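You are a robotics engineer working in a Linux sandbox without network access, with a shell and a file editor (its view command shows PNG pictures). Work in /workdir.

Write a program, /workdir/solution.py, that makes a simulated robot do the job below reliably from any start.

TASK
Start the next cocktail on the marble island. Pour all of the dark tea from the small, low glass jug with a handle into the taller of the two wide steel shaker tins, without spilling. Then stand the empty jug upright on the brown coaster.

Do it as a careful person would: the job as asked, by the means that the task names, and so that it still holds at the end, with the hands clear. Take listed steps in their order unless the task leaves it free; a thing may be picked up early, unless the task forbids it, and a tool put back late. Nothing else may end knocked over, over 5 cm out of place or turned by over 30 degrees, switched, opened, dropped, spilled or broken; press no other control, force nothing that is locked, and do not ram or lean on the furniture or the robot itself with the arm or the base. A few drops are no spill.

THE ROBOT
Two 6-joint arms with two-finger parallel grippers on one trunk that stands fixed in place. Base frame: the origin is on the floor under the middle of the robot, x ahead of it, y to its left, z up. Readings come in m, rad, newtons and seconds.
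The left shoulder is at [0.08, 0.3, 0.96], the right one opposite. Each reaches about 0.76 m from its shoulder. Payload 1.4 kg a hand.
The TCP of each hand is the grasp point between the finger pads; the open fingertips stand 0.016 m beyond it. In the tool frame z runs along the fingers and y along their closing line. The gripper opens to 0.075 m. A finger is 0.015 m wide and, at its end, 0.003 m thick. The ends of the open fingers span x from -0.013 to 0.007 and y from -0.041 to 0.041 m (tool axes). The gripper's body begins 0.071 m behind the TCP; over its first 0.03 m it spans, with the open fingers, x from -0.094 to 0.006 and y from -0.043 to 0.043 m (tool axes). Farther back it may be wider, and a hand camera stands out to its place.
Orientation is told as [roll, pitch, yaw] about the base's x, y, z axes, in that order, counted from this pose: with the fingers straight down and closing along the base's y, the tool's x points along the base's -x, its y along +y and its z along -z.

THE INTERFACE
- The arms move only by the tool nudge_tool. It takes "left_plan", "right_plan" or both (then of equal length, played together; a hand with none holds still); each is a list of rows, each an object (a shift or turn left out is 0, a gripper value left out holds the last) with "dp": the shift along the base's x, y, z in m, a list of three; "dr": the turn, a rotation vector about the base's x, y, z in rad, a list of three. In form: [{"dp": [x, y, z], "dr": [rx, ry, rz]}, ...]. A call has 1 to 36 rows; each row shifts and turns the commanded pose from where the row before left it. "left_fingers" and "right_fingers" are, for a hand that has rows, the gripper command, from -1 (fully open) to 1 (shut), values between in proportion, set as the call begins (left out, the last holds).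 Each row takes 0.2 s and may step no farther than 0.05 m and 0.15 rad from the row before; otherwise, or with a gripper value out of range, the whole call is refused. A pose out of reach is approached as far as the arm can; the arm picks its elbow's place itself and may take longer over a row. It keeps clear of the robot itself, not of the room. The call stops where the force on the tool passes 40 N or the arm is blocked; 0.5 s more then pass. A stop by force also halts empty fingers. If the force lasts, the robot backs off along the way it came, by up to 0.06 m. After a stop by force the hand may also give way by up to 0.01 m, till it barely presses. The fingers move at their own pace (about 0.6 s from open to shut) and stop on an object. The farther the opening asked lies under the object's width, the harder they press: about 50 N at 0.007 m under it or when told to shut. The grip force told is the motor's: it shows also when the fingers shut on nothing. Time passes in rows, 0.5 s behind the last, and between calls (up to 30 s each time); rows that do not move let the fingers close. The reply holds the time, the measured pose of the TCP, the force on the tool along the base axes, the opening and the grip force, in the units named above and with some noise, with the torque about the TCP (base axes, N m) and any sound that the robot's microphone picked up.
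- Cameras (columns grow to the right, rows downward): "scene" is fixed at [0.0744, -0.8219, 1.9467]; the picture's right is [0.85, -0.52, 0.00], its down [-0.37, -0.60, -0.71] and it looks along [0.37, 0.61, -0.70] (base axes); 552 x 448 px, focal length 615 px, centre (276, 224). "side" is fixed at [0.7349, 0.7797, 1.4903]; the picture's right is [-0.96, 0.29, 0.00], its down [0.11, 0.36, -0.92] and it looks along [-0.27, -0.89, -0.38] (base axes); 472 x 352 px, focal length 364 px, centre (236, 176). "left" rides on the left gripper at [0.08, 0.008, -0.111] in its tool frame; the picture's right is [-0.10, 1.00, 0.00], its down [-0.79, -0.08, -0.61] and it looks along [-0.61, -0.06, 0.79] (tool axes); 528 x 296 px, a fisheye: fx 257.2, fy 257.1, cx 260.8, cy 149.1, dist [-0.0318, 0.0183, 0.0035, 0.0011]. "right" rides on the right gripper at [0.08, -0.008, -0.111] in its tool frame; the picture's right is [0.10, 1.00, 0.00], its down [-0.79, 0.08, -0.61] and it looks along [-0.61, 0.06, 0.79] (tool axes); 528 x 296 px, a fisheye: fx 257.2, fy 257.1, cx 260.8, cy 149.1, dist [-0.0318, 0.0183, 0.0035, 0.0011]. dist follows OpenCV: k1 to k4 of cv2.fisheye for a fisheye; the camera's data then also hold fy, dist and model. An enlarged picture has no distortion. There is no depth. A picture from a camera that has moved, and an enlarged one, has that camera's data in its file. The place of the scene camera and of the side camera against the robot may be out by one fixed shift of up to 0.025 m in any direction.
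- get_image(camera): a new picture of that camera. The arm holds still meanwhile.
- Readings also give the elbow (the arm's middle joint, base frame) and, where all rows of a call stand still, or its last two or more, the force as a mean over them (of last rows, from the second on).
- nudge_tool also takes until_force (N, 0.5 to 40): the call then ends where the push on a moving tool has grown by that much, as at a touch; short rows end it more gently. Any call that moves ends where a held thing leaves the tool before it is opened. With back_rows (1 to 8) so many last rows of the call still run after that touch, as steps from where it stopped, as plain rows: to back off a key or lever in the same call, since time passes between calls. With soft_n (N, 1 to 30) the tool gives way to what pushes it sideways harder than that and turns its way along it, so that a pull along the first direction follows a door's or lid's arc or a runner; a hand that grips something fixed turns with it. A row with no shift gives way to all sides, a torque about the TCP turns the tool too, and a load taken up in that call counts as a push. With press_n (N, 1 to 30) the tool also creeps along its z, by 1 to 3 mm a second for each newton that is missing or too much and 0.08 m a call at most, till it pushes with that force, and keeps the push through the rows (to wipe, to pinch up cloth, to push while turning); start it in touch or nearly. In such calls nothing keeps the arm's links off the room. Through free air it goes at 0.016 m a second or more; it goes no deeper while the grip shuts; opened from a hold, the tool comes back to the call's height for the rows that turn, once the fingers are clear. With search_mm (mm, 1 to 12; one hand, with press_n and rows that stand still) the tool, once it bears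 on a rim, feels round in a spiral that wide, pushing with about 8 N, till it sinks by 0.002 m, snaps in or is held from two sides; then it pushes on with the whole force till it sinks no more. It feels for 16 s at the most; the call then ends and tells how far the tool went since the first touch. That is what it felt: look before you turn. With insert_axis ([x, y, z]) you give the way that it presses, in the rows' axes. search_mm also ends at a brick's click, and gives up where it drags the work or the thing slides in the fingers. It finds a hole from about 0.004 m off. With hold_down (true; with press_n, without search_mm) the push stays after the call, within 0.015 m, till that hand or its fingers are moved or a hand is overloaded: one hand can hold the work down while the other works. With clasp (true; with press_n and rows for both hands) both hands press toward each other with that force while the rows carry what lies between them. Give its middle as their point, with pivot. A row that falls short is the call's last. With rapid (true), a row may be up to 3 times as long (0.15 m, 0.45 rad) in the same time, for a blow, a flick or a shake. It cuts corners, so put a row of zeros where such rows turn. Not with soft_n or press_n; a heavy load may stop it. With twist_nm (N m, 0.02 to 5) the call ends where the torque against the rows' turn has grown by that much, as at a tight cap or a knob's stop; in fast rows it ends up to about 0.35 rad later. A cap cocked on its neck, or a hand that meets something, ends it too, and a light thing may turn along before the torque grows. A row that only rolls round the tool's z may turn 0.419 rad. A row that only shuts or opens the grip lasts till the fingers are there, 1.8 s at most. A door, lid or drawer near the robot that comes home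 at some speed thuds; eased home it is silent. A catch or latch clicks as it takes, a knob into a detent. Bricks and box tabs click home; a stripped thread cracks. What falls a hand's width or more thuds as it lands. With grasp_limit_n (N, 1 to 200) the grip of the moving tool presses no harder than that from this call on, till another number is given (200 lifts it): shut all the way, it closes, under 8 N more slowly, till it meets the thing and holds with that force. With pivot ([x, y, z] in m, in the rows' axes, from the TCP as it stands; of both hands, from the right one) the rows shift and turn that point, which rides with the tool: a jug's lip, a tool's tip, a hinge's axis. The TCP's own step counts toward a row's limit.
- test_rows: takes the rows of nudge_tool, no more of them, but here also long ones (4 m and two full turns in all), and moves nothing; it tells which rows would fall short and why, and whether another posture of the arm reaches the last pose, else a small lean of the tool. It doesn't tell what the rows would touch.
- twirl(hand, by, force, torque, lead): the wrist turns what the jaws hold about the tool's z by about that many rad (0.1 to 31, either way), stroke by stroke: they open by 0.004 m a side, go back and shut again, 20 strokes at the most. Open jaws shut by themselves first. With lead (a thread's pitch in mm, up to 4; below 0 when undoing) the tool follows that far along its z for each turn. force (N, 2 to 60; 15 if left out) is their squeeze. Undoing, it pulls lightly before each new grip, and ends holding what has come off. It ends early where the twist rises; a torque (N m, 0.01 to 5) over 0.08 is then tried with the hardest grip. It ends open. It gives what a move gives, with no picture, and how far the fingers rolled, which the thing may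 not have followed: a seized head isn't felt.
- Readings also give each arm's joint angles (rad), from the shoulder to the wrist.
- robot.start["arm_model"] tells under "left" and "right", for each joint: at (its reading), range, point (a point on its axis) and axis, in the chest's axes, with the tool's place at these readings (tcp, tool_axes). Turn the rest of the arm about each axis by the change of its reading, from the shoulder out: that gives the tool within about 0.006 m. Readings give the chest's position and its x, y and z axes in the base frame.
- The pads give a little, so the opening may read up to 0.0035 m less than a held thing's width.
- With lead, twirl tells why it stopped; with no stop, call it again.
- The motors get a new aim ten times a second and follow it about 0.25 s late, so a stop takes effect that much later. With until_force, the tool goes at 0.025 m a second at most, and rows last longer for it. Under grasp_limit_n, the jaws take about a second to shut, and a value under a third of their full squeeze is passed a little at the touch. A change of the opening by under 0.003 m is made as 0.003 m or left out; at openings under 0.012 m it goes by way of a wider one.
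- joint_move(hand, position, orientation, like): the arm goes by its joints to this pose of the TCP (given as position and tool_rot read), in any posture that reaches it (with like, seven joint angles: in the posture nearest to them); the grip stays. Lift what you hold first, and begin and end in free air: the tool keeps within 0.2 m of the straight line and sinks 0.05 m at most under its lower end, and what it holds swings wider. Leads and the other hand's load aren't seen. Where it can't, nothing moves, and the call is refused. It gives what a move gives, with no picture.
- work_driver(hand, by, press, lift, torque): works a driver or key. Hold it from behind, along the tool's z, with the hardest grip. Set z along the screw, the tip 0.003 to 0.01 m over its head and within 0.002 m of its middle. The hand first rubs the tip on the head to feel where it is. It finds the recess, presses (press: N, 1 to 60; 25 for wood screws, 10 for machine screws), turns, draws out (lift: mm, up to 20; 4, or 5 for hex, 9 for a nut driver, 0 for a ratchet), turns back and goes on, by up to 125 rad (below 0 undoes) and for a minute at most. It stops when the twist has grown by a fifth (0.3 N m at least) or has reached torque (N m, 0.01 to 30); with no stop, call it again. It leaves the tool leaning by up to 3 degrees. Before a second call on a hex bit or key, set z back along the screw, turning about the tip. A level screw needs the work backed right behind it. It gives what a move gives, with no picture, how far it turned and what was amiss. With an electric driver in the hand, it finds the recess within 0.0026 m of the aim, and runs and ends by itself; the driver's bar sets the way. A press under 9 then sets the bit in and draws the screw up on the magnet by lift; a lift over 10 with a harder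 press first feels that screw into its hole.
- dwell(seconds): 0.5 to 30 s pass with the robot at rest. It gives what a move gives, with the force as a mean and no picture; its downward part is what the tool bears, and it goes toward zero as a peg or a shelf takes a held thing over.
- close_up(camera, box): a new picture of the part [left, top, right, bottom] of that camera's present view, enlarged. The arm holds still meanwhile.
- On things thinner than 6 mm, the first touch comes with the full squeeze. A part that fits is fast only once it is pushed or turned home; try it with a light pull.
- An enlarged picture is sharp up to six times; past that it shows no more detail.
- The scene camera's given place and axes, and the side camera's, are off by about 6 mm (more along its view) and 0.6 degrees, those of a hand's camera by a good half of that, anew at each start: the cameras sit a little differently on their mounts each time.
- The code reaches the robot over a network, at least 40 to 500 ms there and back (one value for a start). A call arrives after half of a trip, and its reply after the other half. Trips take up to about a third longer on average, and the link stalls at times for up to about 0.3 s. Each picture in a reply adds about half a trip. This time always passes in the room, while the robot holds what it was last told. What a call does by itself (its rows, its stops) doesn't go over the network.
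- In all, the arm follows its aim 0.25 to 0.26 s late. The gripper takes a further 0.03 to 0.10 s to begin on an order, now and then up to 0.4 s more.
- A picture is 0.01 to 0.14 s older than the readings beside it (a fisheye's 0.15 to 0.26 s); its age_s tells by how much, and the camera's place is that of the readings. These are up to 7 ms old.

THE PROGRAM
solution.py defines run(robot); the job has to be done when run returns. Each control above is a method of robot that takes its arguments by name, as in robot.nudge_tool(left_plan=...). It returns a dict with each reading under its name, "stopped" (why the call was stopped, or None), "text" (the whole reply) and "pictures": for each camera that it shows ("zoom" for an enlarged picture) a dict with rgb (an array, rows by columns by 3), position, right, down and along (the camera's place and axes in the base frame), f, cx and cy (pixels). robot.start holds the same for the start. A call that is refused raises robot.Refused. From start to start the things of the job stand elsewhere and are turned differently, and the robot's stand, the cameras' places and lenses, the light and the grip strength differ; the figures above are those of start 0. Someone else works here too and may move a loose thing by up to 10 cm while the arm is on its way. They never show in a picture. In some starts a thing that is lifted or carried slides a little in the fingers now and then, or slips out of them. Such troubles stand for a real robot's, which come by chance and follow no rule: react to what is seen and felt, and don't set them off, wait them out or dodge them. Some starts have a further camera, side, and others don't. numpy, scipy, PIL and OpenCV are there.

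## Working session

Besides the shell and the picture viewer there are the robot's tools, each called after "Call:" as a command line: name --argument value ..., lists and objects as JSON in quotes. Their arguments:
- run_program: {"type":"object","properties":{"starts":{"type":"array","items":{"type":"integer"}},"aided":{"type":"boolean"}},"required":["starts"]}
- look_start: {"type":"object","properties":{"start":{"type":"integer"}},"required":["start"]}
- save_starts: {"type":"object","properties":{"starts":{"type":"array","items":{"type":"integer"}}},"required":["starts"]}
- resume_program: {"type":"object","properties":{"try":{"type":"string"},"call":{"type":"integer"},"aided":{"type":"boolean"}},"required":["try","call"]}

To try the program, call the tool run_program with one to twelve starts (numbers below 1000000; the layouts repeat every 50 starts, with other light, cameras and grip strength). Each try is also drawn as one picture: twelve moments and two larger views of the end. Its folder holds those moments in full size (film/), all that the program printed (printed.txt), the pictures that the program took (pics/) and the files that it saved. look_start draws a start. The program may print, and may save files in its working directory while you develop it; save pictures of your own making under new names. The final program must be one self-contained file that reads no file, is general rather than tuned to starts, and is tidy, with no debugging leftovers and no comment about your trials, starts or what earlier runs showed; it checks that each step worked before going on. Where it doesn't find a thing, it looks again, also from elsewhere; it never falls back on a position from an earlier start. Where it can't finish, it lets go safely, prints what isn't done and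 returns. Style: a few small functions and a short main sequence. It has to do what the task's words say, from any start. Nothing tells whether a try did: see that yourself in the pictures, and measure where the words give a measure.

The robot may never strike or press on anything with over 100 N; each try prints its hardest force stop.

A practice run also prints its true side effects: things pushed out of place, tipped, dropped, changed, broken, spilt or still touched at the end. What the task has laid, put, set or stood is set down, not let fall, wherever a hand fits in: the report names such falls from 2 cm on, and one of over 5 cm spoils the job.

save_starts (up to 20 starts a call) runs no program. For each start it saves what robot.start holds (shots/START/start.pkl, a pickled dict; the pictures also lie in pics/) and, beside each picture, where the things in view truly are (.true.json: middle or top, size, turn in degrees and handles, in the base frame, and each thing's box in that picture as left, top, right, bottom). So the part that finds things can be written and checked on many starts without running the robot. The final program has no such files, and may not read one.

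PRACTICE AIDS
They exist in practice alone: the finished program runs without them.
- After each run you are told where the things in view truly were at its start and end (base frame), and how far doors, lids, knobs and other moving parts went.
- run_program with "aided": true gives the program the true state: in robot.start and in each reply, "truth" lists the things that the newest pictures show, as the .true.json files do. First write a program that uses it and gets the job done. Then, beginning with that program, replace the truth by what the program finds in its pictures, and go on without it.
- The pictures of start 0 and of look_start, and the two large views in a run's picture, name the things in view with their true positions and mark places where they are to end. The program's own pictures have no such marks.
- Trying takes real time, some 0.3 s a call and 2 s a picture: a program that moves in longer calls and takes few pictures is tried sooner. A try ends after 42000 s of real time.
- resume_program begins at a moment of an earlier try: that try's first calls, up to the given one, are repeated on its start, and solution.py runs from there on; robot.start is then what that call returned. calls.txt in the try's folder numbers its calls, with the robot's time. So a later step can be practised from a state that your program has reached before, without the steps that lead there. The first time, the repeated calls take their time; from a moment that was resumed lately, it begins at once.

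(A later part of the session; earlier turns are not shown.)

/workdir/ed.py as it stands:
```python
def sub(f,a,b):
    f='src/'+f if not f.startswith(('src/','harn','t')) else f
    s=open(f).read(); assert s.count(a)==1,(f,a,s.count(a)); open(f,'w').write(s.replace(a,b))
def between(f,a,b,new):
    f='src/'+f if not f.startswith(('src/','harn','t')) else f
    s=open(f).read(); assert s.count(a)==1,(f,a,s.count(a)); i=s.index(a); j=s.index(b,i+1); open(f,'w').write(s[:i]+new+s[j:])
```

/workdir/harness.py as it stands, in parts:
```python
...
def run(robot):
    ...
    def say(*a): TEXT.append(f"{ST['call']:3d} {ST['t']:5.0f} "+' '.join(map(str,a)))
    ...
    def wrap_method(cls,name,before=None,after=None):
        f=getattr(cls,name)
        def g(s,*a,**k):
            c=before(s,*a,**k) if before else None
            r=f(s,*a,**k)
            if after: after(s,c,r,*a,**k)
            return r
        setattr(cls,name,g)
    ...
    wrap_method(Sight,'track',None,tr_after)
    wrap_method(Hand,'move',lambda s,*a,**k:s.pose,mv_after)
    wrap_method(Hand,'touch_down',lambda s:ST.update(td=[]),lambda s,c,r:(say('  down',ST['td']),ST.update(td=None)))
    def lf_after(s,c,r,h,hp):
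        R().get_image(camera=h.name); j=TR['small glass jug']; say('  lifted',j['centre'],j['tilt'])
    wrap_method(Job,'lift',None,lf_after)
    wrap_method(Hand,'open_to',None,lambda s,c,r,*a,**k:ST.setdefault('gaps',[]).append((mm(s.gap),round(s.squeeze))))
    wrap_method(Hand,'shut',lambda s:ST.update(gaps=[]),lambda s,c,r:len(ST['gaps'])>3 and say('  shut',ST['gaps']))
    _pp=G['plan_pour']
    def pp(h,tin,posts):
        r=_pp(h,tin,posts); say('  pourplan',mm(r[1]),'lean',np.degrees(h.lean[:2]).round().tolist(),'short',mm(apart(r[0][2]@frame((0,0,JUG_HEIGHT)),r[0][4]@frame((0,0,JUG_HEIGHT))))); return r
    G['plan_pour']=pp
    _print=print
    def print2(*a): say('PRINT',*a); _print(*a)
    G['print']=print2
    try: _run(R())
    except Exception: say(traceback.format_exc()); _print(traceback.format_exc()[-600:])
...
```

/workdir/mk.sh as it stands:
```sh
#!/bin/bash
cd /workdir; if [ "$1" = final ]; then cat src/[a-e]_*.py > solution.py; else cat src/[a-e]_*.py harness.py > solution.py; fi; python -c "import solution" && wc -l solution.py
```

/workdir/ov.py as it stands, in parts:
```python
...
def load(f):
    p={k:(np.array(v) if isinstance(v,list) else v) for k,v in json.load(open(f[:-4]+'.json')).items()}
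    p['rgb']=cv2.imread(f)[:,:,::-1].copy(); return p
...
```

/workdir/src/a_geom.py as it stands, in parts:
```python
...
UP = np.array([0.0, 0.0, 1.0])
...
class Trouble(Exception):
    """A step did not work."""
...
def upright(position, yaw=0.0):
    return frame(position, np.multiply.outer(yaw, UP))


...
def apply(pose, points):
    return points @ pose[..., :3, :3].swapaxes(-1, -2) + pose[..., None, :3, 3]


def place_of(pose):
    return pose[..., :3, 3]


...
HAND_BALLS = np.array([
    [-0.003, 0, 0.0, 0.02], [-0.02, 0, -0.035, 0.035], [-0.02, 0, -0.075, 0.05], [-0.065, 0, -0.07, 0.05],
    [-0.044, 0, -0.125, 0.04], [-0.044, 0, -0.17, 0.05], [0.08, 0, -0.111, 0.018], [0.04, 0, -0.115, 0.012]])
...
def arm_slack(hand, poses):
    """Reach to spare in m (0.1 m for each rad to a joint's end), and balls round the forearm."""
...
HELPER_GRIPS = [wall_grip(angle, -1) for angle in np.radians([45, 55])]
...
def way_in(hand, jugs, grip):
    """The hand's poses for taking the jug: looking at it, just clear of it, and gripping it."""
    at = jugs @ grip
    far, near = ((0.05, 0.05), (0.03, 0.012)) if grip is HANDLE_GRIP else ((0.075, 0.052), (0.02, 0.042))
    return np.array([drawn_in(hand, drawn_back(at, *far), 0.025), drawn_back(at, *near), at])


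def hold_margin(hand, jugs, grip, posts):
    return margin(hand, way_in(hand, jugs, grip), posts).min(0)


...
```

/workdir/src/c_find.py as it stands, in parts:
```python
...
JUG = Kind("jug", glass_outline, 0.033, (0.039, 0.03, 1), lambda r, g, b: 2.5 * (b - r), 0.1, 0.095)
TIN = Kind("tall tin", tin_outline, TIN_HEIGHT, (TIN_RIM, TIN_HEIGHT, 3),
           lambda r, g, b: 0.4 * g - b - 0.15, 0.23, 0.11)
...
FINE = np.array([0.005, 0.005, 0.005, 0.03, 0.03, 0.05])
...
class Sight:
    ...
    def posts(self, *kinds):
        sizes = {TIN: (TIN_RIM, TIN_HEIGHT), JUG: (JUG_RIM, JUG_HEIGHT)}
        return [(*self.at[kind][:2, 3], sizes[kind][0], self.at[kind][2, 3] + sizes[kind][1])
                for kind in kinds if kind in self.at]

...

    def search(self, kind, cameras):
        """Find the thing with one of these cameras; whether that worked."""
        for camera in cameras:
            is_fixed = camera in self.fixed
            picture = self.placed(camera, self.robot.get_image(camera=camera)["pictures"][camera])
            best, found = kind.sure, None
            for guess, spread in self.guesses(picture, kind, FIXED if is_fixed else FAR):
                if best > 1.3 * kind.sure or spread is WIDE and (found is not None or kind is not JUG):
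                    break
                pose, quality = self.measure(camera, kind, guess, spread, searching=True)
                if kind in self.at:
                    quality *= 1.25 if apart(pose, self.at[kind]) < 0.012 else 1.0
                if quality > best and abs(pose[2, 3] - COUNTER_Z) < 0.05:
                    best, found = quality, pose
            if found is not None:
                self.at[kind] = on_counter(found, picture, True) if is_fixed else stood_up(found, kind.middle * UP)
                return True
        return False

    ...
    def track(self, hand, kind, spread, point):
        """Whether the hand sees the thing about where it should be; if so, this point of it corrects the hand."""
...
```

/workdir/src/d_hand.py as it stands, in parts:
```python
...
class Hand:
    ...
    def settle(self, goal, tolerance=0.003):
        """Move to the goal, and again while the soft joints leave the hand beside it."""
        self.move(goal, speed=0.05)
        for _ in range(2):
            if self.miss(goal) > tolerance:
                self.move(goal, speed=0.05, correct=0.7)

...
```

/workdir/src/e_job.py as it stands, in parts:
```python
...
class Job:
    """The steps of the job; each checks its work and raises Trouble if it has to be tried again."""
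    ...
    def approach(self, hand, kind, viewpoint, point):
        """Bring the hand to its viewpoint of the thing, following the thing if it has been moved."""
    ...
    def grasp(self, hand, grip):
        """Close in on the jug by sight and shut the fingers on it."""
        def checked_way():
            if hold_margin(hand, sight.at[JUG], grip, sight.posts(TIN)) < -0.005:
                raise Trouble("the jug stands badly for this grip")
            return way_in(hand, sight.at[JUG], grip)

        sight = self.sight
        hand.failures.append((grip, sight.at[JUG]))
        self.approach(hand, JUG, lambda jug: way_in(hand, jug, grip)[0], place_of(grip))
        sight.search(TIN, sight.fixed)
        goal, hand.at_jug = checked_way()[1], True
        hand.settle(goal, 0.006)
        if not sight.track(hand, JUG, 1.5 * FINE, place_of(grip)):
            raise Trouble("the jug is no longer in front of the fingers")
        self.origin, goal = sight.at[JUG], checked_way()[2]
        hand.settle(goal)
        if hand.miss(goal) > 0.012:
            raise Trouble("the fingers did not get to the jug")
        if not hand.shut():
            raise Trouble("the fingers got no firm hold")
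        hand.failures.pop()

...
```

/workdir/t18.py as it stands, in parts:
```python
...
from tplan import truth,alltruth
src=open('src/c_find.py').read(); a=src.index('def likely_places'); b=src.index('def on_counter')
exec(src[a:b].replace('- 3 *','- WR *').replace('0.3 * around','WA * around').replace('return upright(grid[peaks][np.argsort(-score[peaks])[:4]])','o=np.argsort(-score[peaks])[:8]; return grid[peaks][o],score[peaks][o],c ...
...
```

View /workdir/v/m.png

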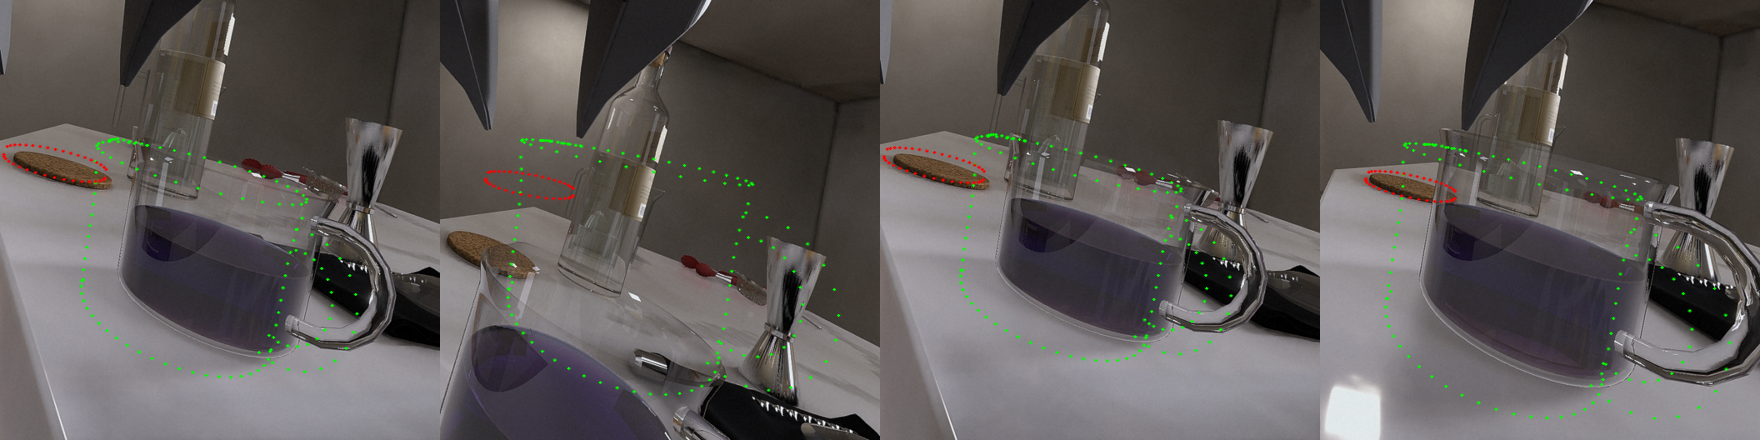

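```bash
cd /workdir && export OMP_NUM_THREADS=1 && cp -r src src_v5 && python - <<'E'
from ed import *
between('e_job.py','''        def checked_way():''','''        hand.settle(goal)
''','''        def spare():
            return hold_margin(hand, sight.at[JUG], grip, sight.posts(TIN))

        def checked_way(least_spare):
            if spare() < least_spare:
                raise Trouble("the jug stands badly for this grip")
            return way_in(hand, sight.at[JUG], grip)

        sight = self.sight
        planned = spare()
        hand.failures.append((grip, sight.at[JUG]))
        self.approach(hand, JUG, lambda jug: way_in(hand, jug, grip)[0], place_of(grip))
        sight.search(TIN, sight.fixed)
        goal, hand.at_jug = checked_way(np.clip(planned - 0.01, -0.005, 0.012))[1], True
        hand.settle(goal, 0.006)
        if not sight.track(hand, JUG, 1.5 * FINE, place_of(grip)):
            raise Trouble("the jug is no longer in front of the fingers")
        self.origin, goal = sight.at[JUG], checked_way(-0.005)[2]
''')
sub('c_find.py','''    def search(self, kind, cameras):''','''    def is_hidden(self, camera, kind):
        """Whether an arm stands between this fixed camera and the thing's last place."""
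        if kind not in self.at:
            return False
        ray = np.linspace(self.robot.start["pictures"][camera]["position"], apply(self.at[kind], kind.middle * UP), 100)
        arms = [[*apply(hand.pose, HAND_BALLS[2:6, :3]), *arm_slack(hand, hand.pose)[1]] for hand in self.hands.values()]
        return np.linalg.norm(ray - np.vstack(arms), axis=-1).min() < 0.055

    def search(self, kind, cameras):''')
sub('c_find.py','''            is_fixed = camera in self.fixed
''','''            is_fixed = camera in self.fixed
            if is_fixed and kind is JUG and self.is_hidden(camera, kind):
                continue    # an arm's edges can pass for the faint ones of glass
''')
sub('harness.py',"    _pp=G['plan_pour']","    wrap_method(Sight,'is_hidden',None,lambda s,c,r,cam,k:r and say('  hidden',cam))\n    _pp=G['plan_pour']")
E
./mk.sh; awk 'length>120 {print FILENAME":"FNR": "length}' src/*.py; python - <<'E'
import pickle,numpy as np,solution as S
class R: start=pickle.load(open('shots/15/start.pkl','rb'))
j=S.Job(R()); s=j.sight; s.at[S.JUG]=S.upright((0.56,-0.038,0.915))
print({c:R.start['pictures'][c]['position'] for c in s.fixed})
for nm,p in(('rest',j.left.rest),('look',j.left.lookout),('far',S.way_in(j.left,S.upright((0.56,-0.038,0.915),0.4),S.HELPER_GRIPS[0])[0])):
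    j.left.pose=p; j.right.pose=j.right.rest; print(nm,[s.is_hidden(c,S.JUG) for c in s.fixed])
for i in range(40):
    R.start=pickle.load(open(f'shots/{i}/start.pkl','rb')); j=S.Job(R()); s=j.sight; j.left.pose=j.left.rest; j.right.pose=j.right.rest
    for x in(0.48,0.6,0.7):
        for y in(-0.12,0,0.15,0.3):
            s.at[S.JUG]=S.upright((x,y,0.915))
            for c in s.fixed:
                if s.is_hidden(c,S.JUG): print(i,c,x,y,end='; ')
E
```

```text
1252 solution.py
src/c_find.py:126: 121
{'scene': array([ 1.0581, -0.3668,  1.6642]), 'side': array([0.6556, 0.8065, 1.353 ])}
rest [np.False_, np.False_]
look [np.False_, np.False_]
far [np.False_, np.False_]
```

```bash
cd /workdir && export OMP_NUM_THREADS=1 && python - <<'E'
from ed import *
between('c_find.py','''        ray = np.linspace(self.robot''','''

    def search(''','''        eye = self.robot.start["pictures"][camera]["position"]
        ray = np.linspace(eye, apply(self.at[kind], kind.middle * UP), 100)
        arms = [[*apply(hand.pose, HAND_BALLS[2:6, :3]), *arm_slack(hand, hand.pose)[1]]
                for hand in self.hands.values()]
        return np.linalg.norm(ray - np.vstack(arms), axis=-1).min() < 0.055''')
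E
./mk.sh; python - <<'E'
import pickle,numpy as np,solution as S
class R: start=pickle.load(open('shots/15/start.pkl','rb'))
L=pickle.load(open('runs/042_start65/log.pkl','rb')); R.start['pictures']['scene']['position']=L[1]['z']['position']; print(L[1]['z']['position'])
j=S.Job(R()); s=j.sight; s.at[S.JUG]=L[19]['guess']
for nm,p,off in(('rest',j.left.rest,0),('look',j.left.lookout,0),('far',S.way_in(j.left,L[19]['guess'],S.HELPER_GRIPS[0])[0],0)):
    j.left.pose=p; j.right.pose=j.right.rest; print(nm,[s.is_hidden(c,S.JUG) for c in s.fixed])
    ray=np.linspace(L[1]['z']['position'],S.apply(s.at[S.JUG],0.033*S.UP),100); h=j.left
    print(np.linalg.norm(ray-np.vstack([S.apply(p,S.HAND_BALLS[2:6,:3]),S.arm_slack(h,p)[1]]),axis=-1).min(0).round(3))
E
```

```text
1254 solution.py
[0.0286 0.4498 1.7509]
rest [np.False_, np.False_]
[0.244 0.212 0.207 0.191 0.168 0.228 0.291]
look [np.True_, np.False_]
[0.053 0.021 0.037 0.042 0.049 0.1   0.163]
far [np.True_, np.False_]
[0.035 0.025 0.028 0.04  0.063 0.11  0.157]
```

Call:
run_program --starts '[65,23,67,68,69,70,71,74,76,77,78,79]' --aided true

```text
start 65: the program ran to its end; ended at 331 s after 153 calls; force stops 0; side effects: none; picture: runs/043_start65/film.png
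truly, at the start (base frame, m): small glass jug middle [0.551, -0.038, 0.948], turned -4.0 degrees; large shaker tin middle [0.568, -0.17, 1.003], turned -32.0 degrees; coaster middle [0.549, 0.169, 0.918], turned -44.0 degrees; vodka bottle middle [0.68, 0.293, 1.067], turned 82.0 degrees; tall cocktail glass middle [0.65, -0.473, 0.994], turned 90.0 degrees; ice cube middle [0.635, -0.467, 1.054], turned 71.0 degrees; ice cube middle [0.665, -0.464, 1.055], turned -56.0 degrees; tall cocktail glass middle [0.646, -0.572, 0.994], turned 90.0 degrees; ice cube middle [0.636, -0.565, 1.055], turned 70.0 degrees; long bar spoon middle [0.807, 0.123, 0.921], turned -175.0 degrees; ice cube middle [0.661, -0.573, 1.057], turned -94.0 degrees; wooden cork stopper middle [0.68, 0.293, 1.219], turned 82.0 degrees; steel jigger middle [0.814, 0.172, 0.976], turned 90.0 degrees; black napkin middle [0.778, 0.076, 0.917], its own corners [[0.871, 0.01, 0.916], [0.872, 0.016, 0.917], [0.864, 0.014, 0.918], [0.864, 0.016, 0.919]], 26% lying open
truly, at the end (base frame, m): small glass jug middle [0.543, 0.164, 0.954], turned 43.0 degrees; large shaker tin middle [0.568, -0.17, 1.003], turned -32.0 degrees; coaster middle [0.55, 0.17, 0.918], turned -44.0 degrees; ice cube middle [0.635, -0.467, 1.054], turned 71.0 degrees; vodka bottle middle [0.68, 0.293, 1.067], turned 82.0 degrees; tall cocktail glass middle [0.65, -0.473, 0.994], turned 90.0 degrees; ice cube middle [0.665, -0.464, 1.055], turned -56.0 degrees
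truly, parts that move: island barware drawer slides from 0 (shut) to 400 (open) mm: 0 at the start, 0 to 0 on the way, 0 at the end

start 23: the program ran to its end; ended at 331 s after 199 calls; force stops 0; side effects: none; picture: runs/043_start23/film.png
truly, at the start (base frame, m): small glass jug middle [0.63, 0.028, 0.948], turned 115.0 degrees; large shaker tin middle [0.668, -0.175, 1.003], turned 34.0 degrees; coaster middle [0.607, 0.301, 0.918], turned -2.0 degrees; tall cocktail glass middle [0.7, -0.423, 0.994], turned 90.0 degrees; ice cube middle [0.685, -0.417, 1.054], turned 71.0 degrees; vodka bottle middle [0.73, 0.343, 1.067], turned 82.0 degrees; ice cube middle [0.715, -0.414, 1.055], turned -56.0 degrees; tall cocktail glass middle [0.696, -0.522, 0.994], turned 90.0 degrees; long bar spoon middle [0.857, 0.173, 0.921], turned -175.0 degrees
truly, at the end (base frame, m): small glass jug middle [0.593, 0.304, 0.954], turned -1.0 degrees; large shaker tin middle [0.668, -0.175, 1.003], turned 34.0 degrees; coaster middle [0.609, 0.301, 0.918], turned -2.0 degrees
truly, parts that move: island barware drawer slides from 0 (shut) to 400 (open) mm: 0 at the start, 0 to 0 on the way, 0 at the end
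Trouble while pouring the tea into the tall tin: the jug stands badly for this grip.

start 67: the program ran to its end; ended at 311 s after 183 calls; force stops 0; side effects: none; picture: runs/043_start67/film.png
truly, at the start (base frame, m): small glass jug middle [0.595, -0.075, 0.948], turned -48.0 degrees; large shaker tin middle [0.593, -0.241, 1.003], turned 144.0 degrees; coaster middle [0.541, 0.234, 0.918], turned -102.0 degrees; vodka bottle middle [0.68, 0.243, 1.067], turned 82.0 degrees; tall cocktail glass middle [0.65, -0.523, 0.994], turned 90.0 degrees; ice cube middle [0.635, -0.517, 1.054], turned 71.0 degrees; ice cube middle [0.665, -0.514, 1.055], turned -56.0 degrees; tall cocktail glass middle [0.646, -0.622, 0.994], turned 90.0 degrees; ice cube middle [0.636, -0.615, 1.055], turned 70.0 degrees; island barware drawer middle [0.748, -0.075, 0.763], slid to 0.0 (shut 0.0, open 0.4); long bar spoon middle [0.807, 0.073, 0.921], turned -175.0 degrees; wooden cork stopper middle [0.68, 0.243, 1.219], turned 82.0 degrees
truly, at the end (base frame, m): small glass jug middle [0.53, 0.239, 0.954], turned -7.0 degrees; large shaker tin middle [0.593, -0.241, 1.003], turned 144.0 degrees; coaster middle [0.541, 0.234, 0.918], turned -102.0 degrees; vodka bottle middle [0.68, 0.243, 1.067], turned 82.0 degrees; ice cube middle [0.635, -0.517, 1.054], turned 71.0 degrees
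truly, parts that move: island barware drawer slides from 0 (shut) to 400 (open) mm: 0 at the start, 0 to 0 on the way, 0 at the end

start 68: the program ran to its end; ended at 326 s after 195 calls; force stops 0; side effects: none; picture: runs/043_start68/film.png
truly, at the start (base frame, m): small glass jug middle [0.638, 0.004, 0.948], turned 90.0 degrees; large shaker tin middle [0.56, -0.189, 1.003], turned 21.0 degrees; coaster middle [0.529, 0.174, 0.918], turned 173.0 degrees; vodka bottle middle [0.68, 0.293, 1.067], turned 82.0 degrees; tall cocktail glass middle [0.65, -0.473, 0.994], turned 90.0 degrees; ice cube middle [0.635, -0.467, 1.054], turned 71.0 degrees; ice cube middle [0.665, -0.464, 1.055], turned -56.0 degrees; tall cocktail glass middle [0.646, -0.572, 0.994], turned 90.0 degrees; long bar spoon middle [0.807, 0.123, 0.921], turned -175.0 degrees; wooden cork stopper middle [0.68, 0.293, 1.219], turned 82.0 degrees; steel jigger middle [0.814, 0.172, 0.976], turned 90.0 degrees; black napkin middle [0.778, 0.076, 0.917], its own corners [[0.871, 0.01, 0.916], [0.872, 0.016, 0.917], [0.864, 0.014, 0.918], [0.864, 0.016, 0.919]], 26% lying open
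truly, at the end (base frame, m): small glass jug middle [0.523, 0.174, 0.954], turned 47.0 degrees; large shaker tin middle [0.56, -0.189, 1.003], turned 21.0 degrees; coaster middle [0.529, 0.174, 0.918], turned 173.0 degrees; ice cube middle [0.635, -0.467, 1.054], turned 71.0 degrees; vodka bottle middle [0.68, 0.293, 1.067], turned 82.0 degrees; tall cocktail glass middle [0.65, -0.473, 0.994], turned 90.0 degrees; ice cube middle [0.665, -0.464, 1.055], turned -56.0 degrees
truly, parts that move: island barware drawer slides from 0 (shut) to 400 (open) mm: 0 at the start, 0 to 0 on the way, 0 at the end
Trouble while pouring the tea into the tall tin: the jug slipped out of the left hand.

start 69: the program ran to its end; ended at 282 s after 145 calls; force stops 0; side effects: none; picture: runs/043_start69/film.png
truly, at the start (base frame, m): small glass jug middle [0.556, 0.017, 0.948], turned -19.0 degrees; large shaker tin middle [0.63, -0.136, 1.003], turned 165.0 degrees; coaster middle [0.516, 0.229, 0.918], turned -87.0 degrees; vodka bottle middle [0.68, 0.293, 1.067], turned 82.0 degrees; tall cocktail glass middle [0.65, -0.473, 0.994], turned 90.0 degrees; tall cocktail glass middle [0.646, -0.572, 0.994], turned 90.0 degrees; long bar spoon middle [0.807, 0.123, 0.921], turned -175.0 degrees; wooden cork stopper middle [0.68, 0.293, 1.219], turned 82.0 degrees; steel jigger middle [0.814, 0.172, 0.976], turned 90.0 degrees; black napkin middle [0.778, 0.076, 0.917], its own corners [[0.871, 0.01, 0.916], [0.872, 0.016, 0.917], [0.864, 0.014, 0.918], [0.864, 0.016, 0.919]], 26% lying open
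truly, at the end (base frame, m): small glass jug middle [0.506, 0.222, 0.954], turned 48.0 degrees; large shaker tin middle [0.63, -0.136, 1.003], turned 164.0 degrees; coaster middle [0.516, 0.229, 0.918], turned -87.0 degrees; vodka bottle middle [0.68, 0.293, 1.067], turned 82.0 degrees; tall cocktail glass middle [0.65, -0.473, 0.994], turned 90.0 degrees
truly, parts that move: island barware drawer slides from 0 (shut) to 400 (open) mm: 0 at the start, 0 to 0 on the way, 0 at the end

start 70: the program ran to its end; ended at 464 s after 265 calls; force stops 0; side effects: none; picture: runs/043_start70/film.png
truly, at the start (base frame, m): small glass jug middle [0.589, 0.122, 0.948], turned 178.0 degrees; large shaker tin middle [0.583, -0.138, 1.003], turned 165.0 degrees; coaster middle [0.513, 0.312, 0.918], turned 80.0 degrees; tall cocktail glass middle [0.65, -0.373, 0.994], turned 90.0 degrees; tall cocktail glass middle [0.646, -0.472, 0.994], turned 90.0 degrees; vodka bottle middle [0.68, 0.393, 1.067], turned 82.0 degrees; long bar spoon middle [0.807, 0.223, 0.921], turned -175.0 degrees; black napkin middle [0.778, 0.176, 0.917], its own corners [[0.871, 0.11, 0.916], [0.872, 0.116, 0.917], [0.864, 0.114, 0.918], [0.864, 0.116, 0.919]], 26% lying open; steel jigger middle [0.814, 0.272, 0.976], turned 90.0 degrees; lime wedge middle [0.808, -0.391, 0.95], turned -130.0 degrees; island barware drawer middle [0.748, 0.075, 0.763], slid to 0.0 (shut 0.0, open 0.4); wide glass lid middle [0.809, 0.166, 0.935], turned 90.0 degrees; chamomile tea cup middle [0.607, -0.678, 0.943], turned 90.0 degrees
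truly, at the end (base frame, m): small glass jug middle [0.502, 0.313, 0.954], turned 3.0 degrees; large shaker tin middle [0.583, -0.138, 1.003], turned 165.0 degrees; coaster middle [0.513, 0.312, 0.918], turned 80.0 degrees; tall cocktail glass middle [0.65, -0.373, 0.994], turned 90.0 degrees; tall cocktail glass middle [0.646, -0.472, 0.994], turned 90.0 degrees; vodka bottle middle [0.68, 0.393, 1.067], turned 82.0 degrees
truly, parts that move: island barware drawer slides from 0 (shut) to 400 (open) mm: 0 at the start, 0 to 0 on the way, 0 at the end
Trouble while pouring the tea into the tall tin: the jug slid in the fingers as it was lifted.

start 71: the program ran to its end; ended at 250 s after 149 calls; force stops 0; side effects: none; picture: runs/043_start71/film.png
truly, at the start (base frame, m): small glass jug middle [0.545, -0.017, 0.948], turned 126.0 degrees; large shaker tin middle [0.555, -0.17, 1.003], turned 163.0 degrees; coaster middle [0.47, 0.217, 0.918], turned -10.0 degrees; tall cocktail glass middle [0.6, -0.423, 0.994], turned 90.0 degrees; vodka bottle middle [0.63, 0.343, 1.067], turned 82.0 degrees; tall cocktail glass middle [0.596, -0.522, 0.994], turned 90.0 degrees; ice cube middle [0.586, -0.515, 1.055], turned 70.0 degrees; ice cube middle [0.611, -0.523, 1.057], turned -94.0 degrees; long bar spoon middle [0.757, 0.173, 0.921], turned -175.0 degrees
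truly, at the end (base frame, m): small glass jug middle [0.462, 0.21, 0.954], turned 51.0 degrees; large shaker tin middle [0.555, -0.17, 1.003], turned 163.0 degrees; coaster middle [0.47, 0.217, 0.918], turned -10.0 degrees; tall cocktail glass middle [0.6, -0.423, 0.994], turned 90.0 degrees; vodka bottle middle [0.63, 0.343, 1.067], turned 82.0 degrees; ice cube middle [0.586, -0.515, 1.055], turned 70.0 degrees; tall cocktail glass middle [0.596, -0.522, 0.994], turned 90.0 degrees; ice cube middle [0.611, -0.523, 1.057], turned -94.0 degrees; wooden cork stopper middle [0.63, 0.343, 1.219], turned 82.0 degrees
truly, parts that move: island barware drawer slides from 0 (shut) to 400 (open) mm: 0 at the start, 0 to 0 on the way, 0 at the end

start 74: the program ran to its end; ended at 333 s after 175 calls; force stops 0; side effects: none; picture: runs/043_start74/film.png
truly, at the start (base frame, m): small glass jug middle [0.608, 0.012, 0.948], turned -79.0 degrees; large shaker tin middle [0.667, -0.139, 1.003], turned -107.0 degrees; coaster middle [0.586, 0.163, 0.918], turned -13.0 degrees; vodka bottle middle [0.73, 0.293, 1.067], turned 82.0 degrees; tall cocktail glass middle [0.7, -0.473, 0.994], turned 90.0 degrees; tall cocktail glass middle [0.696, -0.572, 0.994], turned 90.0 degrees
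truly, at the end (base frame, m): small glass jug middle [0.573, 0.154, 0.954], turned 31.0 degrees; large shaker tin middle [0.667, -0.139, 1.003], turned -107.0 degrees; coaster middle [0.589, 0.164, 0.918], turned -14.0 degrees
truly, parts that move: island barware drawer slides from 0 (shut) to 400 (open) mm: 0 at the start, 0 to 0 on the way, 0 at the end

start 76: the program ran to its end; ended at 447 s after 285 calls; force stops 0; side effects: tea jug is still touched; picture: runs/043_start76/film.png
truly, at the start (base frame, m): small glass jug middle [0.614, 0.028, 0.948], turned -1.0 degrees; large shaker tin middle [0.585, -0.128, 1.003], turned 133.0 degrees; coaster middle [0.533, 0.152, 0.918], turned 92.0 degrees; vodka bottle middle [0.68, 0.293, 1.067], turned 82.0 degrees; tall cocktail glass middle [0.65, -0.473, 0.994], turned 90.0 degrees; tall cocktail glass middle [0.646, -0.572, 0.994], turned 90.0 degrees; ice cube middle [0.661, -0.573, 1.057], turned -94.0 degrees; long bar spoon middle [0.807, 0.123, 0.921], turned -175.0 degrees; wooden cork stopper middle [0.68, 0.293, 1.219], turned 82.0 degrees; steel jigger middle [0.814, 0.172, 0.976], turned 90.0 degrees; black napkin middle [0.778, 0.076, 0.917], its own corners [[0.871, 0.01, 0.916], [0.872, 0.016, 0.917], [0.864, 0.014, 0.918], [0.864, 0.016, 0.919]], 26% lying open
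truly, at the end (base frame, m): small glass jug middle [0.607, 0.081, 0.95], turned 40.0 degrees; large shaker tin middle [0.585, -0.128, 1.003], turned 133.0 degrees; coaster middle [0.533, 0.152, 0.918], turned 92.0 degrees; long bar spoon middle [0.808, 0.122, 0.921], turned -175.0 degrees; vodka bottle middle [0.68, 0.293, 1.067], turned 82.0 degrees; black napkin middle [0.778, 0.077, 0.917], its own corners [[0.871, 0.01, 0.916], [0.872, 0.016, 0.917], [0.864, 0.014, 0.918], [0.864, 0.016, 0.919]], 26% lying open; steel jigger middle [0.814, 0.172, 0.976], turned 90.0 degrees; wide glass lid middle [0.81, 0.066, 0.935], turned 90.0 degrees; small shaker tin middle [0.796, -0.037, 0.977], turned 90.0 degrees; wooden cork stopper middle [0.68, 0.293, 1.219], turned 82.0 degrees; island barware drawer middle [0.748, -0.025, 0.763], slid to 0.0 (shut 0.0, open 0.4); blueberry middle [0.902, -0.028, 0.932], turned 165.0 degrees; blackberry middle [0.936, -0.007, 0.933], turned 115.0 degrees; blackberry middle [0.952, 0.011, 0.934], turned 21.0 degrees; sugar syrup cup middle [0.841, -0.194, 0.965], turned 90.0 degrees; berry saucer middle [0.944, -0.038, 0.925], turned 90.0 degrees
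truly, parts that move: island barware drawer slides from 0 (shut) to 400 (open) mm: 0 at the start, 0 to 0 on the way, 0 at the end
Trouble while pouring the tea into the tall tin: the fingers did not get to the jug.
Trouble while pouring the tea into the tall tin: the fingers did not get to the jug.
Trouble while pouring the tea into the tall tin: the fingers did not get to the jug.
Trouble while pouring the tea into the tall tin: the right hand did not get clear of the jug.
Trouble while pouring the tea into the tall tin: the right hand did not get clear of the jug.
Trouble while pouring the tea into the tall tin: the right hand did not get clear of the jug.
Trouble while pouring the tea into the tall tin: the right hand did not get clear of the jug.
Trouble while pouring the tea into the tall tin: the right hand did not get clear of the jug.
Trouble while pouring the tea into the tall tin: the right hand did not get clear of the jug.
Trouble while pouring the tea into the tall tin: the right hand did not get clear of the jug.
Not done: pouring the tea into the tall tin and standing the jug on the coaster

start 77: the program ran to its end; ended at 1187 s after 732 calls; force stops 0; side effects: tea jug broken; spilled 122 ml or g; something was spilt; picture: runs/043_start77/film.png
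truly, at the start (base frame, m): small glass jug middle [0.608, 0.056, 0.948], turned 90.0 degrees; large shaker tin middle [0.605, -0.117, 1.003], turned -149.0 degrees; coaster middle [0.535, 0.242, 0.918], turned -76.0 degrees; tall cocktail glass middle [0.65, -0.423, 0.994], turned 90.0 degrees; ice cube middle [0.635, -0.417, 1.054], turned 71.0 degrees; vodka bottle middle [0.68, 0.343, 1.067], turned 82.0 degrees; ice cube middle [0.665, -0.414, 1.055], turned -56.0 degrees; tall cocktail glass middle [0.646, -0.522, 0.994], turned 90.0 degrees; ice cube middle [0.636, -0.515, 1.055], turned 70.0 degrees; long bar spoon middle [0.807, 0.173, 0.921], turned -175.0 degrees; black napkin middle [0.778, 0.126, 0.917], its own corners [[0.871, 0.06, 0.916], [0.872, 0.066, 0.917], [0.864, 0.064, 0.918], [0.864, 0.066, 0.919]], 26% lying open; steel jigger middle [0.814, 0.222, 0.976], turned 90.0 degrees; lime wedge middle [0.808, -0.441, 0.95], turned -130.0 degrees; wooden cork stopper middle [0.68, 0.343, 1.219], turned 82.0 degrees
truly, at the end (base frame, m): small glass jug middle [-4.471, 108.965, -60.016], turned 165.0 degrees; large shaker tin middle [0.605, -0.117, 1.003], turned -149.0 degrees; coaster middle [0.535, 0.242, 0.918], turned -76.0 degrees; ice cube middle [0.635, -0.417, 1.054], turned 71.0 degrees; tall cocktail glass middle [0.65, -0.423, 0.994], turned 90.0 degrees; vodka bottle middle [0.68, 0.343, 1.067], turned 82.0 degrees; ice cube middle [0.665, -0.414, 1.055], turned -56.0 degrees; ice cube middle [0.636, -0.515, 1.055], turned 70.0 degrees
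truly, parts that move: island barware drawer slides from 0 (shut) to 400 (open) mm: 0 at the start, 0 to 0 on the way, 0 at the end
Trouble while pouring the tea into the tall tin: the jug slid in the fingers as it was lifted.
Trouble while pouring the tea into the tall tin: the left hand lost sight of the jug.
Trouble while pouring the tea into the tall tin: the left hand lost sight of the jug.
Trouble while pouring the tea into the tall tin: the jug is no longer in front of the fingers.
Trouble while pouring the tea into the tall tin: the left hand lost sight of the jug.
Trouble while pouring the tea into the tall tin: the left arm has no clear way.
Trouble while pouring the tea into the tall tin: the right arm has no clear way.
Trouble while pouring the tea into the tall tin: the right hand lost sight of the jug.
Trouble while pouring the tea into the tall tin: the right hand lost sight of the jug.
Trouble while pouring the tea into the tall tin: the right arm has no clear way.
Not done: pouring the tea into the tall tin and standing the jug on the coaster

start 78: the program ran to its end; ended at 260 s after 167 calls; force stops 0; side effects: none; picture: runs/043_start78/film.png
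truly, at the start (base frame, m): small glass jug middle [0.551, 0.066, 0.948], turned 4.0 degrees; large shaker tin middle [0.605, -0.07, 1.003], turned -30.0 degrees; coaster middle [0.522, 0.281, 0.918], turned 52.0 degrees; tall cocktail glass middle [0.65, -0.423, 0.994], turned 90.0 degrees; ice cube middle [0.635, -0.417, 1.054], turned 71.0 degrees; vodka bottle middle [0.68, 0.343, 1.067], turned 82.0 degrees; ice cube middle [0.665, -0.414, 1.055], turned -56.0 degrees; tall cocktail glass middle [0.646, -0.522, 0.994], turned 90.0 degrees; ice cube middle [0.636, -0.515, 1.055], turned 70.0 degrees; ice cube middle [0.661, -0.523, 1.057], turned -94.0 degrees; long bar spoon middle [0.807, 0.173, 0.921], turned -175.0 degrees; black napkin middle [0.778, 0.126, 0.917], its own corners [[0.871, 0.06, 0.916], [0.872, 0.066, 0.917], [0.864, 0.064, 0.918], [0.864, 0.066, 0.919]], 26% lying open; steel jigger middle [0.814, 0.222, 0.976], turned 90.0 degrees; wooden cork stopper middle [0.68, 0.343, 1.219], turned 82.0 degrees; lime wedge middle [0.808, -0.441, 0.95], turned -130.0 degrees
truly, at the end (base frame, m): small glass jug middle [0.511, 0.273, 0.954], turned -2.0 degrees; large shaker tin middle [0.605, -0.07, 1.003], turned -30.0 degrees; coaster middle [0.522, 0.281, 0.918], turned 52.0 degrees; ice cube middle [0.635, -0.417, 1.054], turned 71.0 degrees; tall cocktail glass middle [0.65, -0.423, 0.994], turned 90.0 degrees; ice cube middle [0.665, -0.414, 1.055], turned -56.0 degrees; vodka bottle middle [0.68, 0.343, 1.067], turned 82.0 degrees; ice cube middle [0.636, -0.515, 1.055], turned 70.0 degrees
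truly, parts that move: island barware drawer slides from 0 (shut) to 400 (open) mm: 0 at the start, 0 to 0 on the way, 0 at the end
Trouble while pouring the tea into the tall tin: the left arm has no clear way.

start 79: the program ran to its end; ended at 284 s after 153 calls; force stops 0; side effects: none; picture: runs/043_start79/film.png
truly, at the start (base frame, m): small glass jug middle [0.611, -0.051, 0.948], turned -17.0 degrees; large shaker tin middle [0.628, -0.215, 1.003], turned 159.0 degrees; coaster middle [0.562, 0.075, 0.918], turned 90.0 degrees; vodka bottle middle [0.73, 0.243, 1.067], turned 82.0 degrees; tall cocktail glass middle [0.7, -0.523, 0.994], turned 90.0 degrees; ice cube middle [0.685, -0.517, 1.054], turned 71.0 degrees; tall cocktail glass middle [0.696, -0.622, 0.994], turned 90.0 degrees
truly, at the end (base frame, m): small glass jug middle [0.559, 0.071, 0.954], turned 39.0 degrees; large shaker tin middle [0.628, -0.215, 1.003], turned 159.0 degrees; coaster middle [0.562, 0.075, 0.918], turned 90.0 degrees
truly, parts that move: island barware drawer slides from 0 (shut) to 400 (open) mm: 0 at the start, 0 to 0 on the way, 0 at the end
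```

```bash
cd /workdir; grep -v -E "tall tin s|coaster s|survey|pour$" runs/043_start76/text.txt | cut -c1-215 | sed 's/Trouble while pouring the tea into the tall tin//' | head -48; echo; grep -v -E "tall tin s|coaster s|survey|pour$" runs/043_start77/text.txt | cut -c1-215 | sed 's/Trouble while pouring the tea into the tall tin//' | head -44
```

```text
  6     5   #1 scene jug s20 q0.25  -guess [2, 0, 1] -true [10, 21, 1] yaw1 tilt1
 13    16   #3 scene jug s20 q0.18  -guess [-1, 1, 1] -true [9, 21, 2] yaw2 tilt1
 14    16   #4 left jug s25 q0.20  -guess [-16, -23, -10] -true [-6, -3, -10] yaw0 tilt2
 20    30   #5 scene jug s20 q0.24  -guess [-1, 1, 1] -true [9, 21, 2] yaw1 tilt1
 21    30   #6 right jug s25 q0.19  -guess [7, 8, 31] -true [18, 28, 31] yaw-2 tilt7
 22    37 take left H 46 off [14, 25, 6]
 25    42   #7 left jug s13 q0.20  -guess [6, 1, -2] -true [17, 21, -1] yaw1 tilt1
 30    49   #9 left jug s8 q0.18  -guess [2, 3, 0] -true [12, 23, 0] yaw1 tilt2
 34    61   miss [2, 0, 1] 6 53 
 36    62   #10 left jug s13 q0.15  -guess [-8, -4, 3] -true [2, 18, 3] yaw-0 tilt3
 39    68   #11 left jug s13 q0.14  -guess [5, 3, 3] -true [8, 16, 2] yaw1 tilt1
 39    68   slid 0.0 -> 22.0 wanted 22 [(0, 0), (23, 22)]
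 49    84   #13 scene jug s20 q0.23  -guess [1, 5, 2] -true [9, 22, 2] yaw1 tilt1
 51    84 take left W45 102 off [6, 21, 6]
 54    94   #15 left jug s13 q0.24  -guess [-5, -6, -1] -true [5, 15, -1] yaw2 tilt2
 61   104   #17 left jug s8 q0.22  -guess [-2, 1, 3] -true [8, 22, 4] yaw2 tilt1
 66   117   miss [1, -3, 3] 7 53 
 68   118   #18 left jug s13 q0.20  -guess [-2, -4, 1] -true [12, 22, 1] yaw4 tilt1
 71   124   #19 left jug s13 q0.19  -guess [2, 0, -1] -true [12, 21, 0] yaw5 tilt3
 71   124   slid 12.0 -> 19.0 wanted 24 [(16, 12), (24, 19)]
 71   124 take right H 33 off [-5, -8, -19]
 74   131   #20 right jug s13 q0.18  -guess [-7, -6, 4] -true [4, 14, 3] yaw1 tilt6
 79   138   #22 right jug s8 q0.16  -guess [1, -4, 3] -true [12, 16, 1] yaw1 tilt5
 82   144 PRINT : the fingers did not get to the jug.
 97   171   #24 scene jug s20 q0.25  -guess [7, 23, 1] -true [9, 23, 1] yaw2 tilt1
 99   171 take left W45 108 off [13, 25, 5]
102   180   #26 left jug s13 q0.25  -guess [3, -2, -3] -true [13, 21, -3] yaw3 tilt2
107   188   #28 left jug s8 q0.24  -guess [-2, 3, 4] -true [8, 25, 5] yaw4 tilt3
112   201   miss [1, -2, 3] 7 53 
114   202   #29 left jug s13 q0.19  -guess [-2, -4, 0] -true [13, 21, -1] yaw8 tilt1
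117   207   #30 left jug s13 q0.20  -guess [1, 1, -1] -true [12, 19, -1] yaw8 tilt4
117   207   slid 25.0 -> 31.0 wanted 40 [(33, 25), (39, 31)]
117   207 take right H 16 off [0, 1, -18]
120   214   #31 right jug s13 q0.21  -guess [-3, 7, 11] -true [8, 25, 9] yaw1 tilt9
125   221   #33 right jug s8 q0.15  -guess [1, -3, 2] -true [12, 15, 1] yaw2 tilt6
128   228 PRINT : the fingers did not get to the jug.
131   234   STOP right  ['row 6: the arm would meet the other arm; short by 0.008 m and 0.017 rad)'] [0.61, 0.59, 0.0, 1.19, 0.45, 1.61, 0.04]
132   235   STOP right  ['row 2: the arm would meet the other arm; short by 0.005 m and 0.017 rad)'] [0.61, 0.58, 0.0, 1.19, 0.45, 1.61, 0.04]
133   236   STOP right  ['row 2: the arm would meet the other arm; short by 0.005 m and 0.017 rad)'] [0.61, 0.58, 0.0, 1.19, 0.45, 1.61, 0.04]
134   237   STOP right  ['row 1: the arm would meet the other arm; short by 0.003 m and 0.0 rad)'] [0.61, 0.58, 0.0, 1.19, 0.45, 1.61, 0.04]
147   259   #35 scene jug s20 q0.25  -guess [9, 27, 1] -true [9, 23, 1] yaw1 tilt1
149   259 take left W45 104 off [11, 23, 4]
152   269   #37 left jug s13 q0.26  -guess [1, -3, -1] -true [11, 18, -1] yaw2 tilt4
157   276   #39 left jug s8 q0.24  -guess [3, 2, 3] -true [12, 23, 3] yaw2 tilt2
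163   291   miss [1, -3, 3] 7 53 
165   292   #40 left jug s13 q0.20  -guess [-2, -5, 1] -true [11, 21, 0] yaw7 tilt1
168   297   #41 left jug s13 q0.18  -guess [1, 1, -1] -true [11, 19, 2] yaw4 tilt3
168   297   slid 30.0 -> 36.0 wanted 44 [(37, 30), (40, 36)]

  6     6   #1 scene jug s20 q0.22  -guess [3, 4, -5] -true [1, -16, -4] yaw1 tilt1
 13    17   #3 scene jug s20 q0.21  -guess [2, 3, -4] -true [1, -16, -4] yaw1 tilt1
 14    17   #4 left jug s25 q0.22  -guess [4, 26, -2] -true [3, 7, -2] yaw1 tilt3
 20    31   #5 scene jug s20 q0.20  -guess [1, 2, -3] -true [0, -17, -2] yaw1 tilt0
 21    31   #6 right jug s25 q0.23  -guess [-3, 40, 23] -true [-4, 20, 24] yaw4 tilt5
 22    38 take left W35 32 off [-5, -24, 1]
 25    44   #7 left jug s13 q0.27  -guess [1, 2, 3] -true [0, -17, 4] yaw3 tilt2
 30    51   #9 left jug s8 q0.26  -guess [3, 0, 2] -true [2, -19, 2] yaw3 tilt2
 35    64   miss [-5, -5, 5] 7 50 
 37    66   #10 left jug s13 q0.25  -guess [6, 4, 3] -true [-2, -18, 2] yaw1 tilt2
 40    74   #11 left jug s13 q0.25  -guess [3, 1, 4] -true [0, -26, 4] yaw-2 tilt5
 40    74   slid 98.0 -> 40.0 wanted 39 [(99, 98), (38, 40)]
 50    90   #13 scene jug s20 q0.23  -guess [8, 10, -2] -true [3, -19, -2] yaw-0 tilt0
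 52    90 take left W45 108 off [-8, -29, 0]
 55    99   #15 left jug s13 q0.26  -guess [-1, -5, 2] -true [1, -25, 3] yaw3 tilt2
 61   108   #17 left jug s8 q0.23  -guess [-1, 0, 3] -true [2, -20, 3] yaw4 tilt5
 65   120   miss [0, -2, 2] 5 50 
 67   121   #18 left jug s13 q0.20  -guess [5, 3, 1] -true [4, -20, 0] yaw3 tilt2
 67   121   slid 50.0 -> 50.0 wanted 51 [(53, 50)]
 67   121 take right H 20 off [4, -37, -14]
 70   129   #19 right jug s13 q0.21  -guess [-5, -6, 7] -true [-1, -25, 6] yaw2 tilt3
 75   136   #21 right jug s8 q0.16  -guess [6, 5, -4] -true [11, -13, -5] yaw-1 tilt3
 79   148   miss [1, -2, 0] 6 50 
 80   155   two 264 gaps 7 4 50 50
 81   157   two 307 gaps 7 4 50 50
 82   157   #22 grip q0.11 [3, -3, 16] rot [-6.0, -4.0, -4.0] gap 0.0068 true tilt 22 z 1.084 p 307 tea 0.08
 83   164   STOP right stopped in row 19 (left hand): the held thing left the tool; [] [0.7, 0.22, 0.0, 1.55, 0.48, 1.57, -0.0]
 84   166 PRINT : the jug slid in the fingers as it was lifted.
 98   190   #24 scene jug s20 q0.06 REJECT -guess [-15, -18, -20] -true [5052, -108927, 60944] yaw83 tilt0
 99   190   #25 scene jug s20 q0.05 REJECT -guess [-15, 29, -6] -true [4999, -108925, 60959] yaw157 tilt0
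100   190   #26 scene jug s20 q0.06 REJECT -guess [-15, -27, -13] -true [5003, -108918, 60952] yaw159 tilt0
101   190   #27 scene jug s50 q0.08 REJECT -guess [-93, 70, 29] -true [4974, -108840, 60993] yaw89 tilt2
103   190   #28 side jug s20 q0.10  -guess [4, -9, 93] -true [5071, -108918, 61058] yaw51 tilt0
104   190   #29 side jug s20 q0.07 REJECT -guess [-40, -3, 71] -true [5034, -108852, 61035] yaw-27 tilt0
105   190   #30 side jug s50 q0.09 REJECT -guess [-88, 50, 32] -true [4980, -108860, 60996] yaw95 tilt1
112   212   #32 left jug s25 q0.10 REJECT -guess [63, -80, 38] -true [5130, -108990, 61002] yaw68 tilt5
113   212   #33 left jug s50 q0.08 REJECT -guess [25, -61, 59] -true [5093, -108970, 61023] yaw55 tilt1
119   225   #34 right jug s25 q0.09 REJECT -guess [15, 5, -32] -true [5083, -108905, 60932] yaw156 tilt4
120   225   #35 right jug s25 q0.09 REJECT -guess [-29, 3, 32] -true [4963, -108961, 60996] yaw-169 tilt1
121   225   #36 right jug s25 q0.08 REJECT -guess [-22, -42, 31] -true [4964, -108960, 60996] yaw-167 tilt2
122   225   #37 right jug s50 q0.09 REJECT -guess [30, -8, 50] -true [5097, -108917, 61014] yaw-102 tilt1
123   236 take left W45 108 off [-5, -26, -2]
126   241   #38 left jug s13 q0.10  -guess [6, 12, 8] -true [5074, -108898, 60972] yaw-77 tilt5
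129   246   #39 left jug s13 q0.06 REJECT -guess [15, -15, -4] -true [5083, -108925, 60961] yaw-93 tilt1
```

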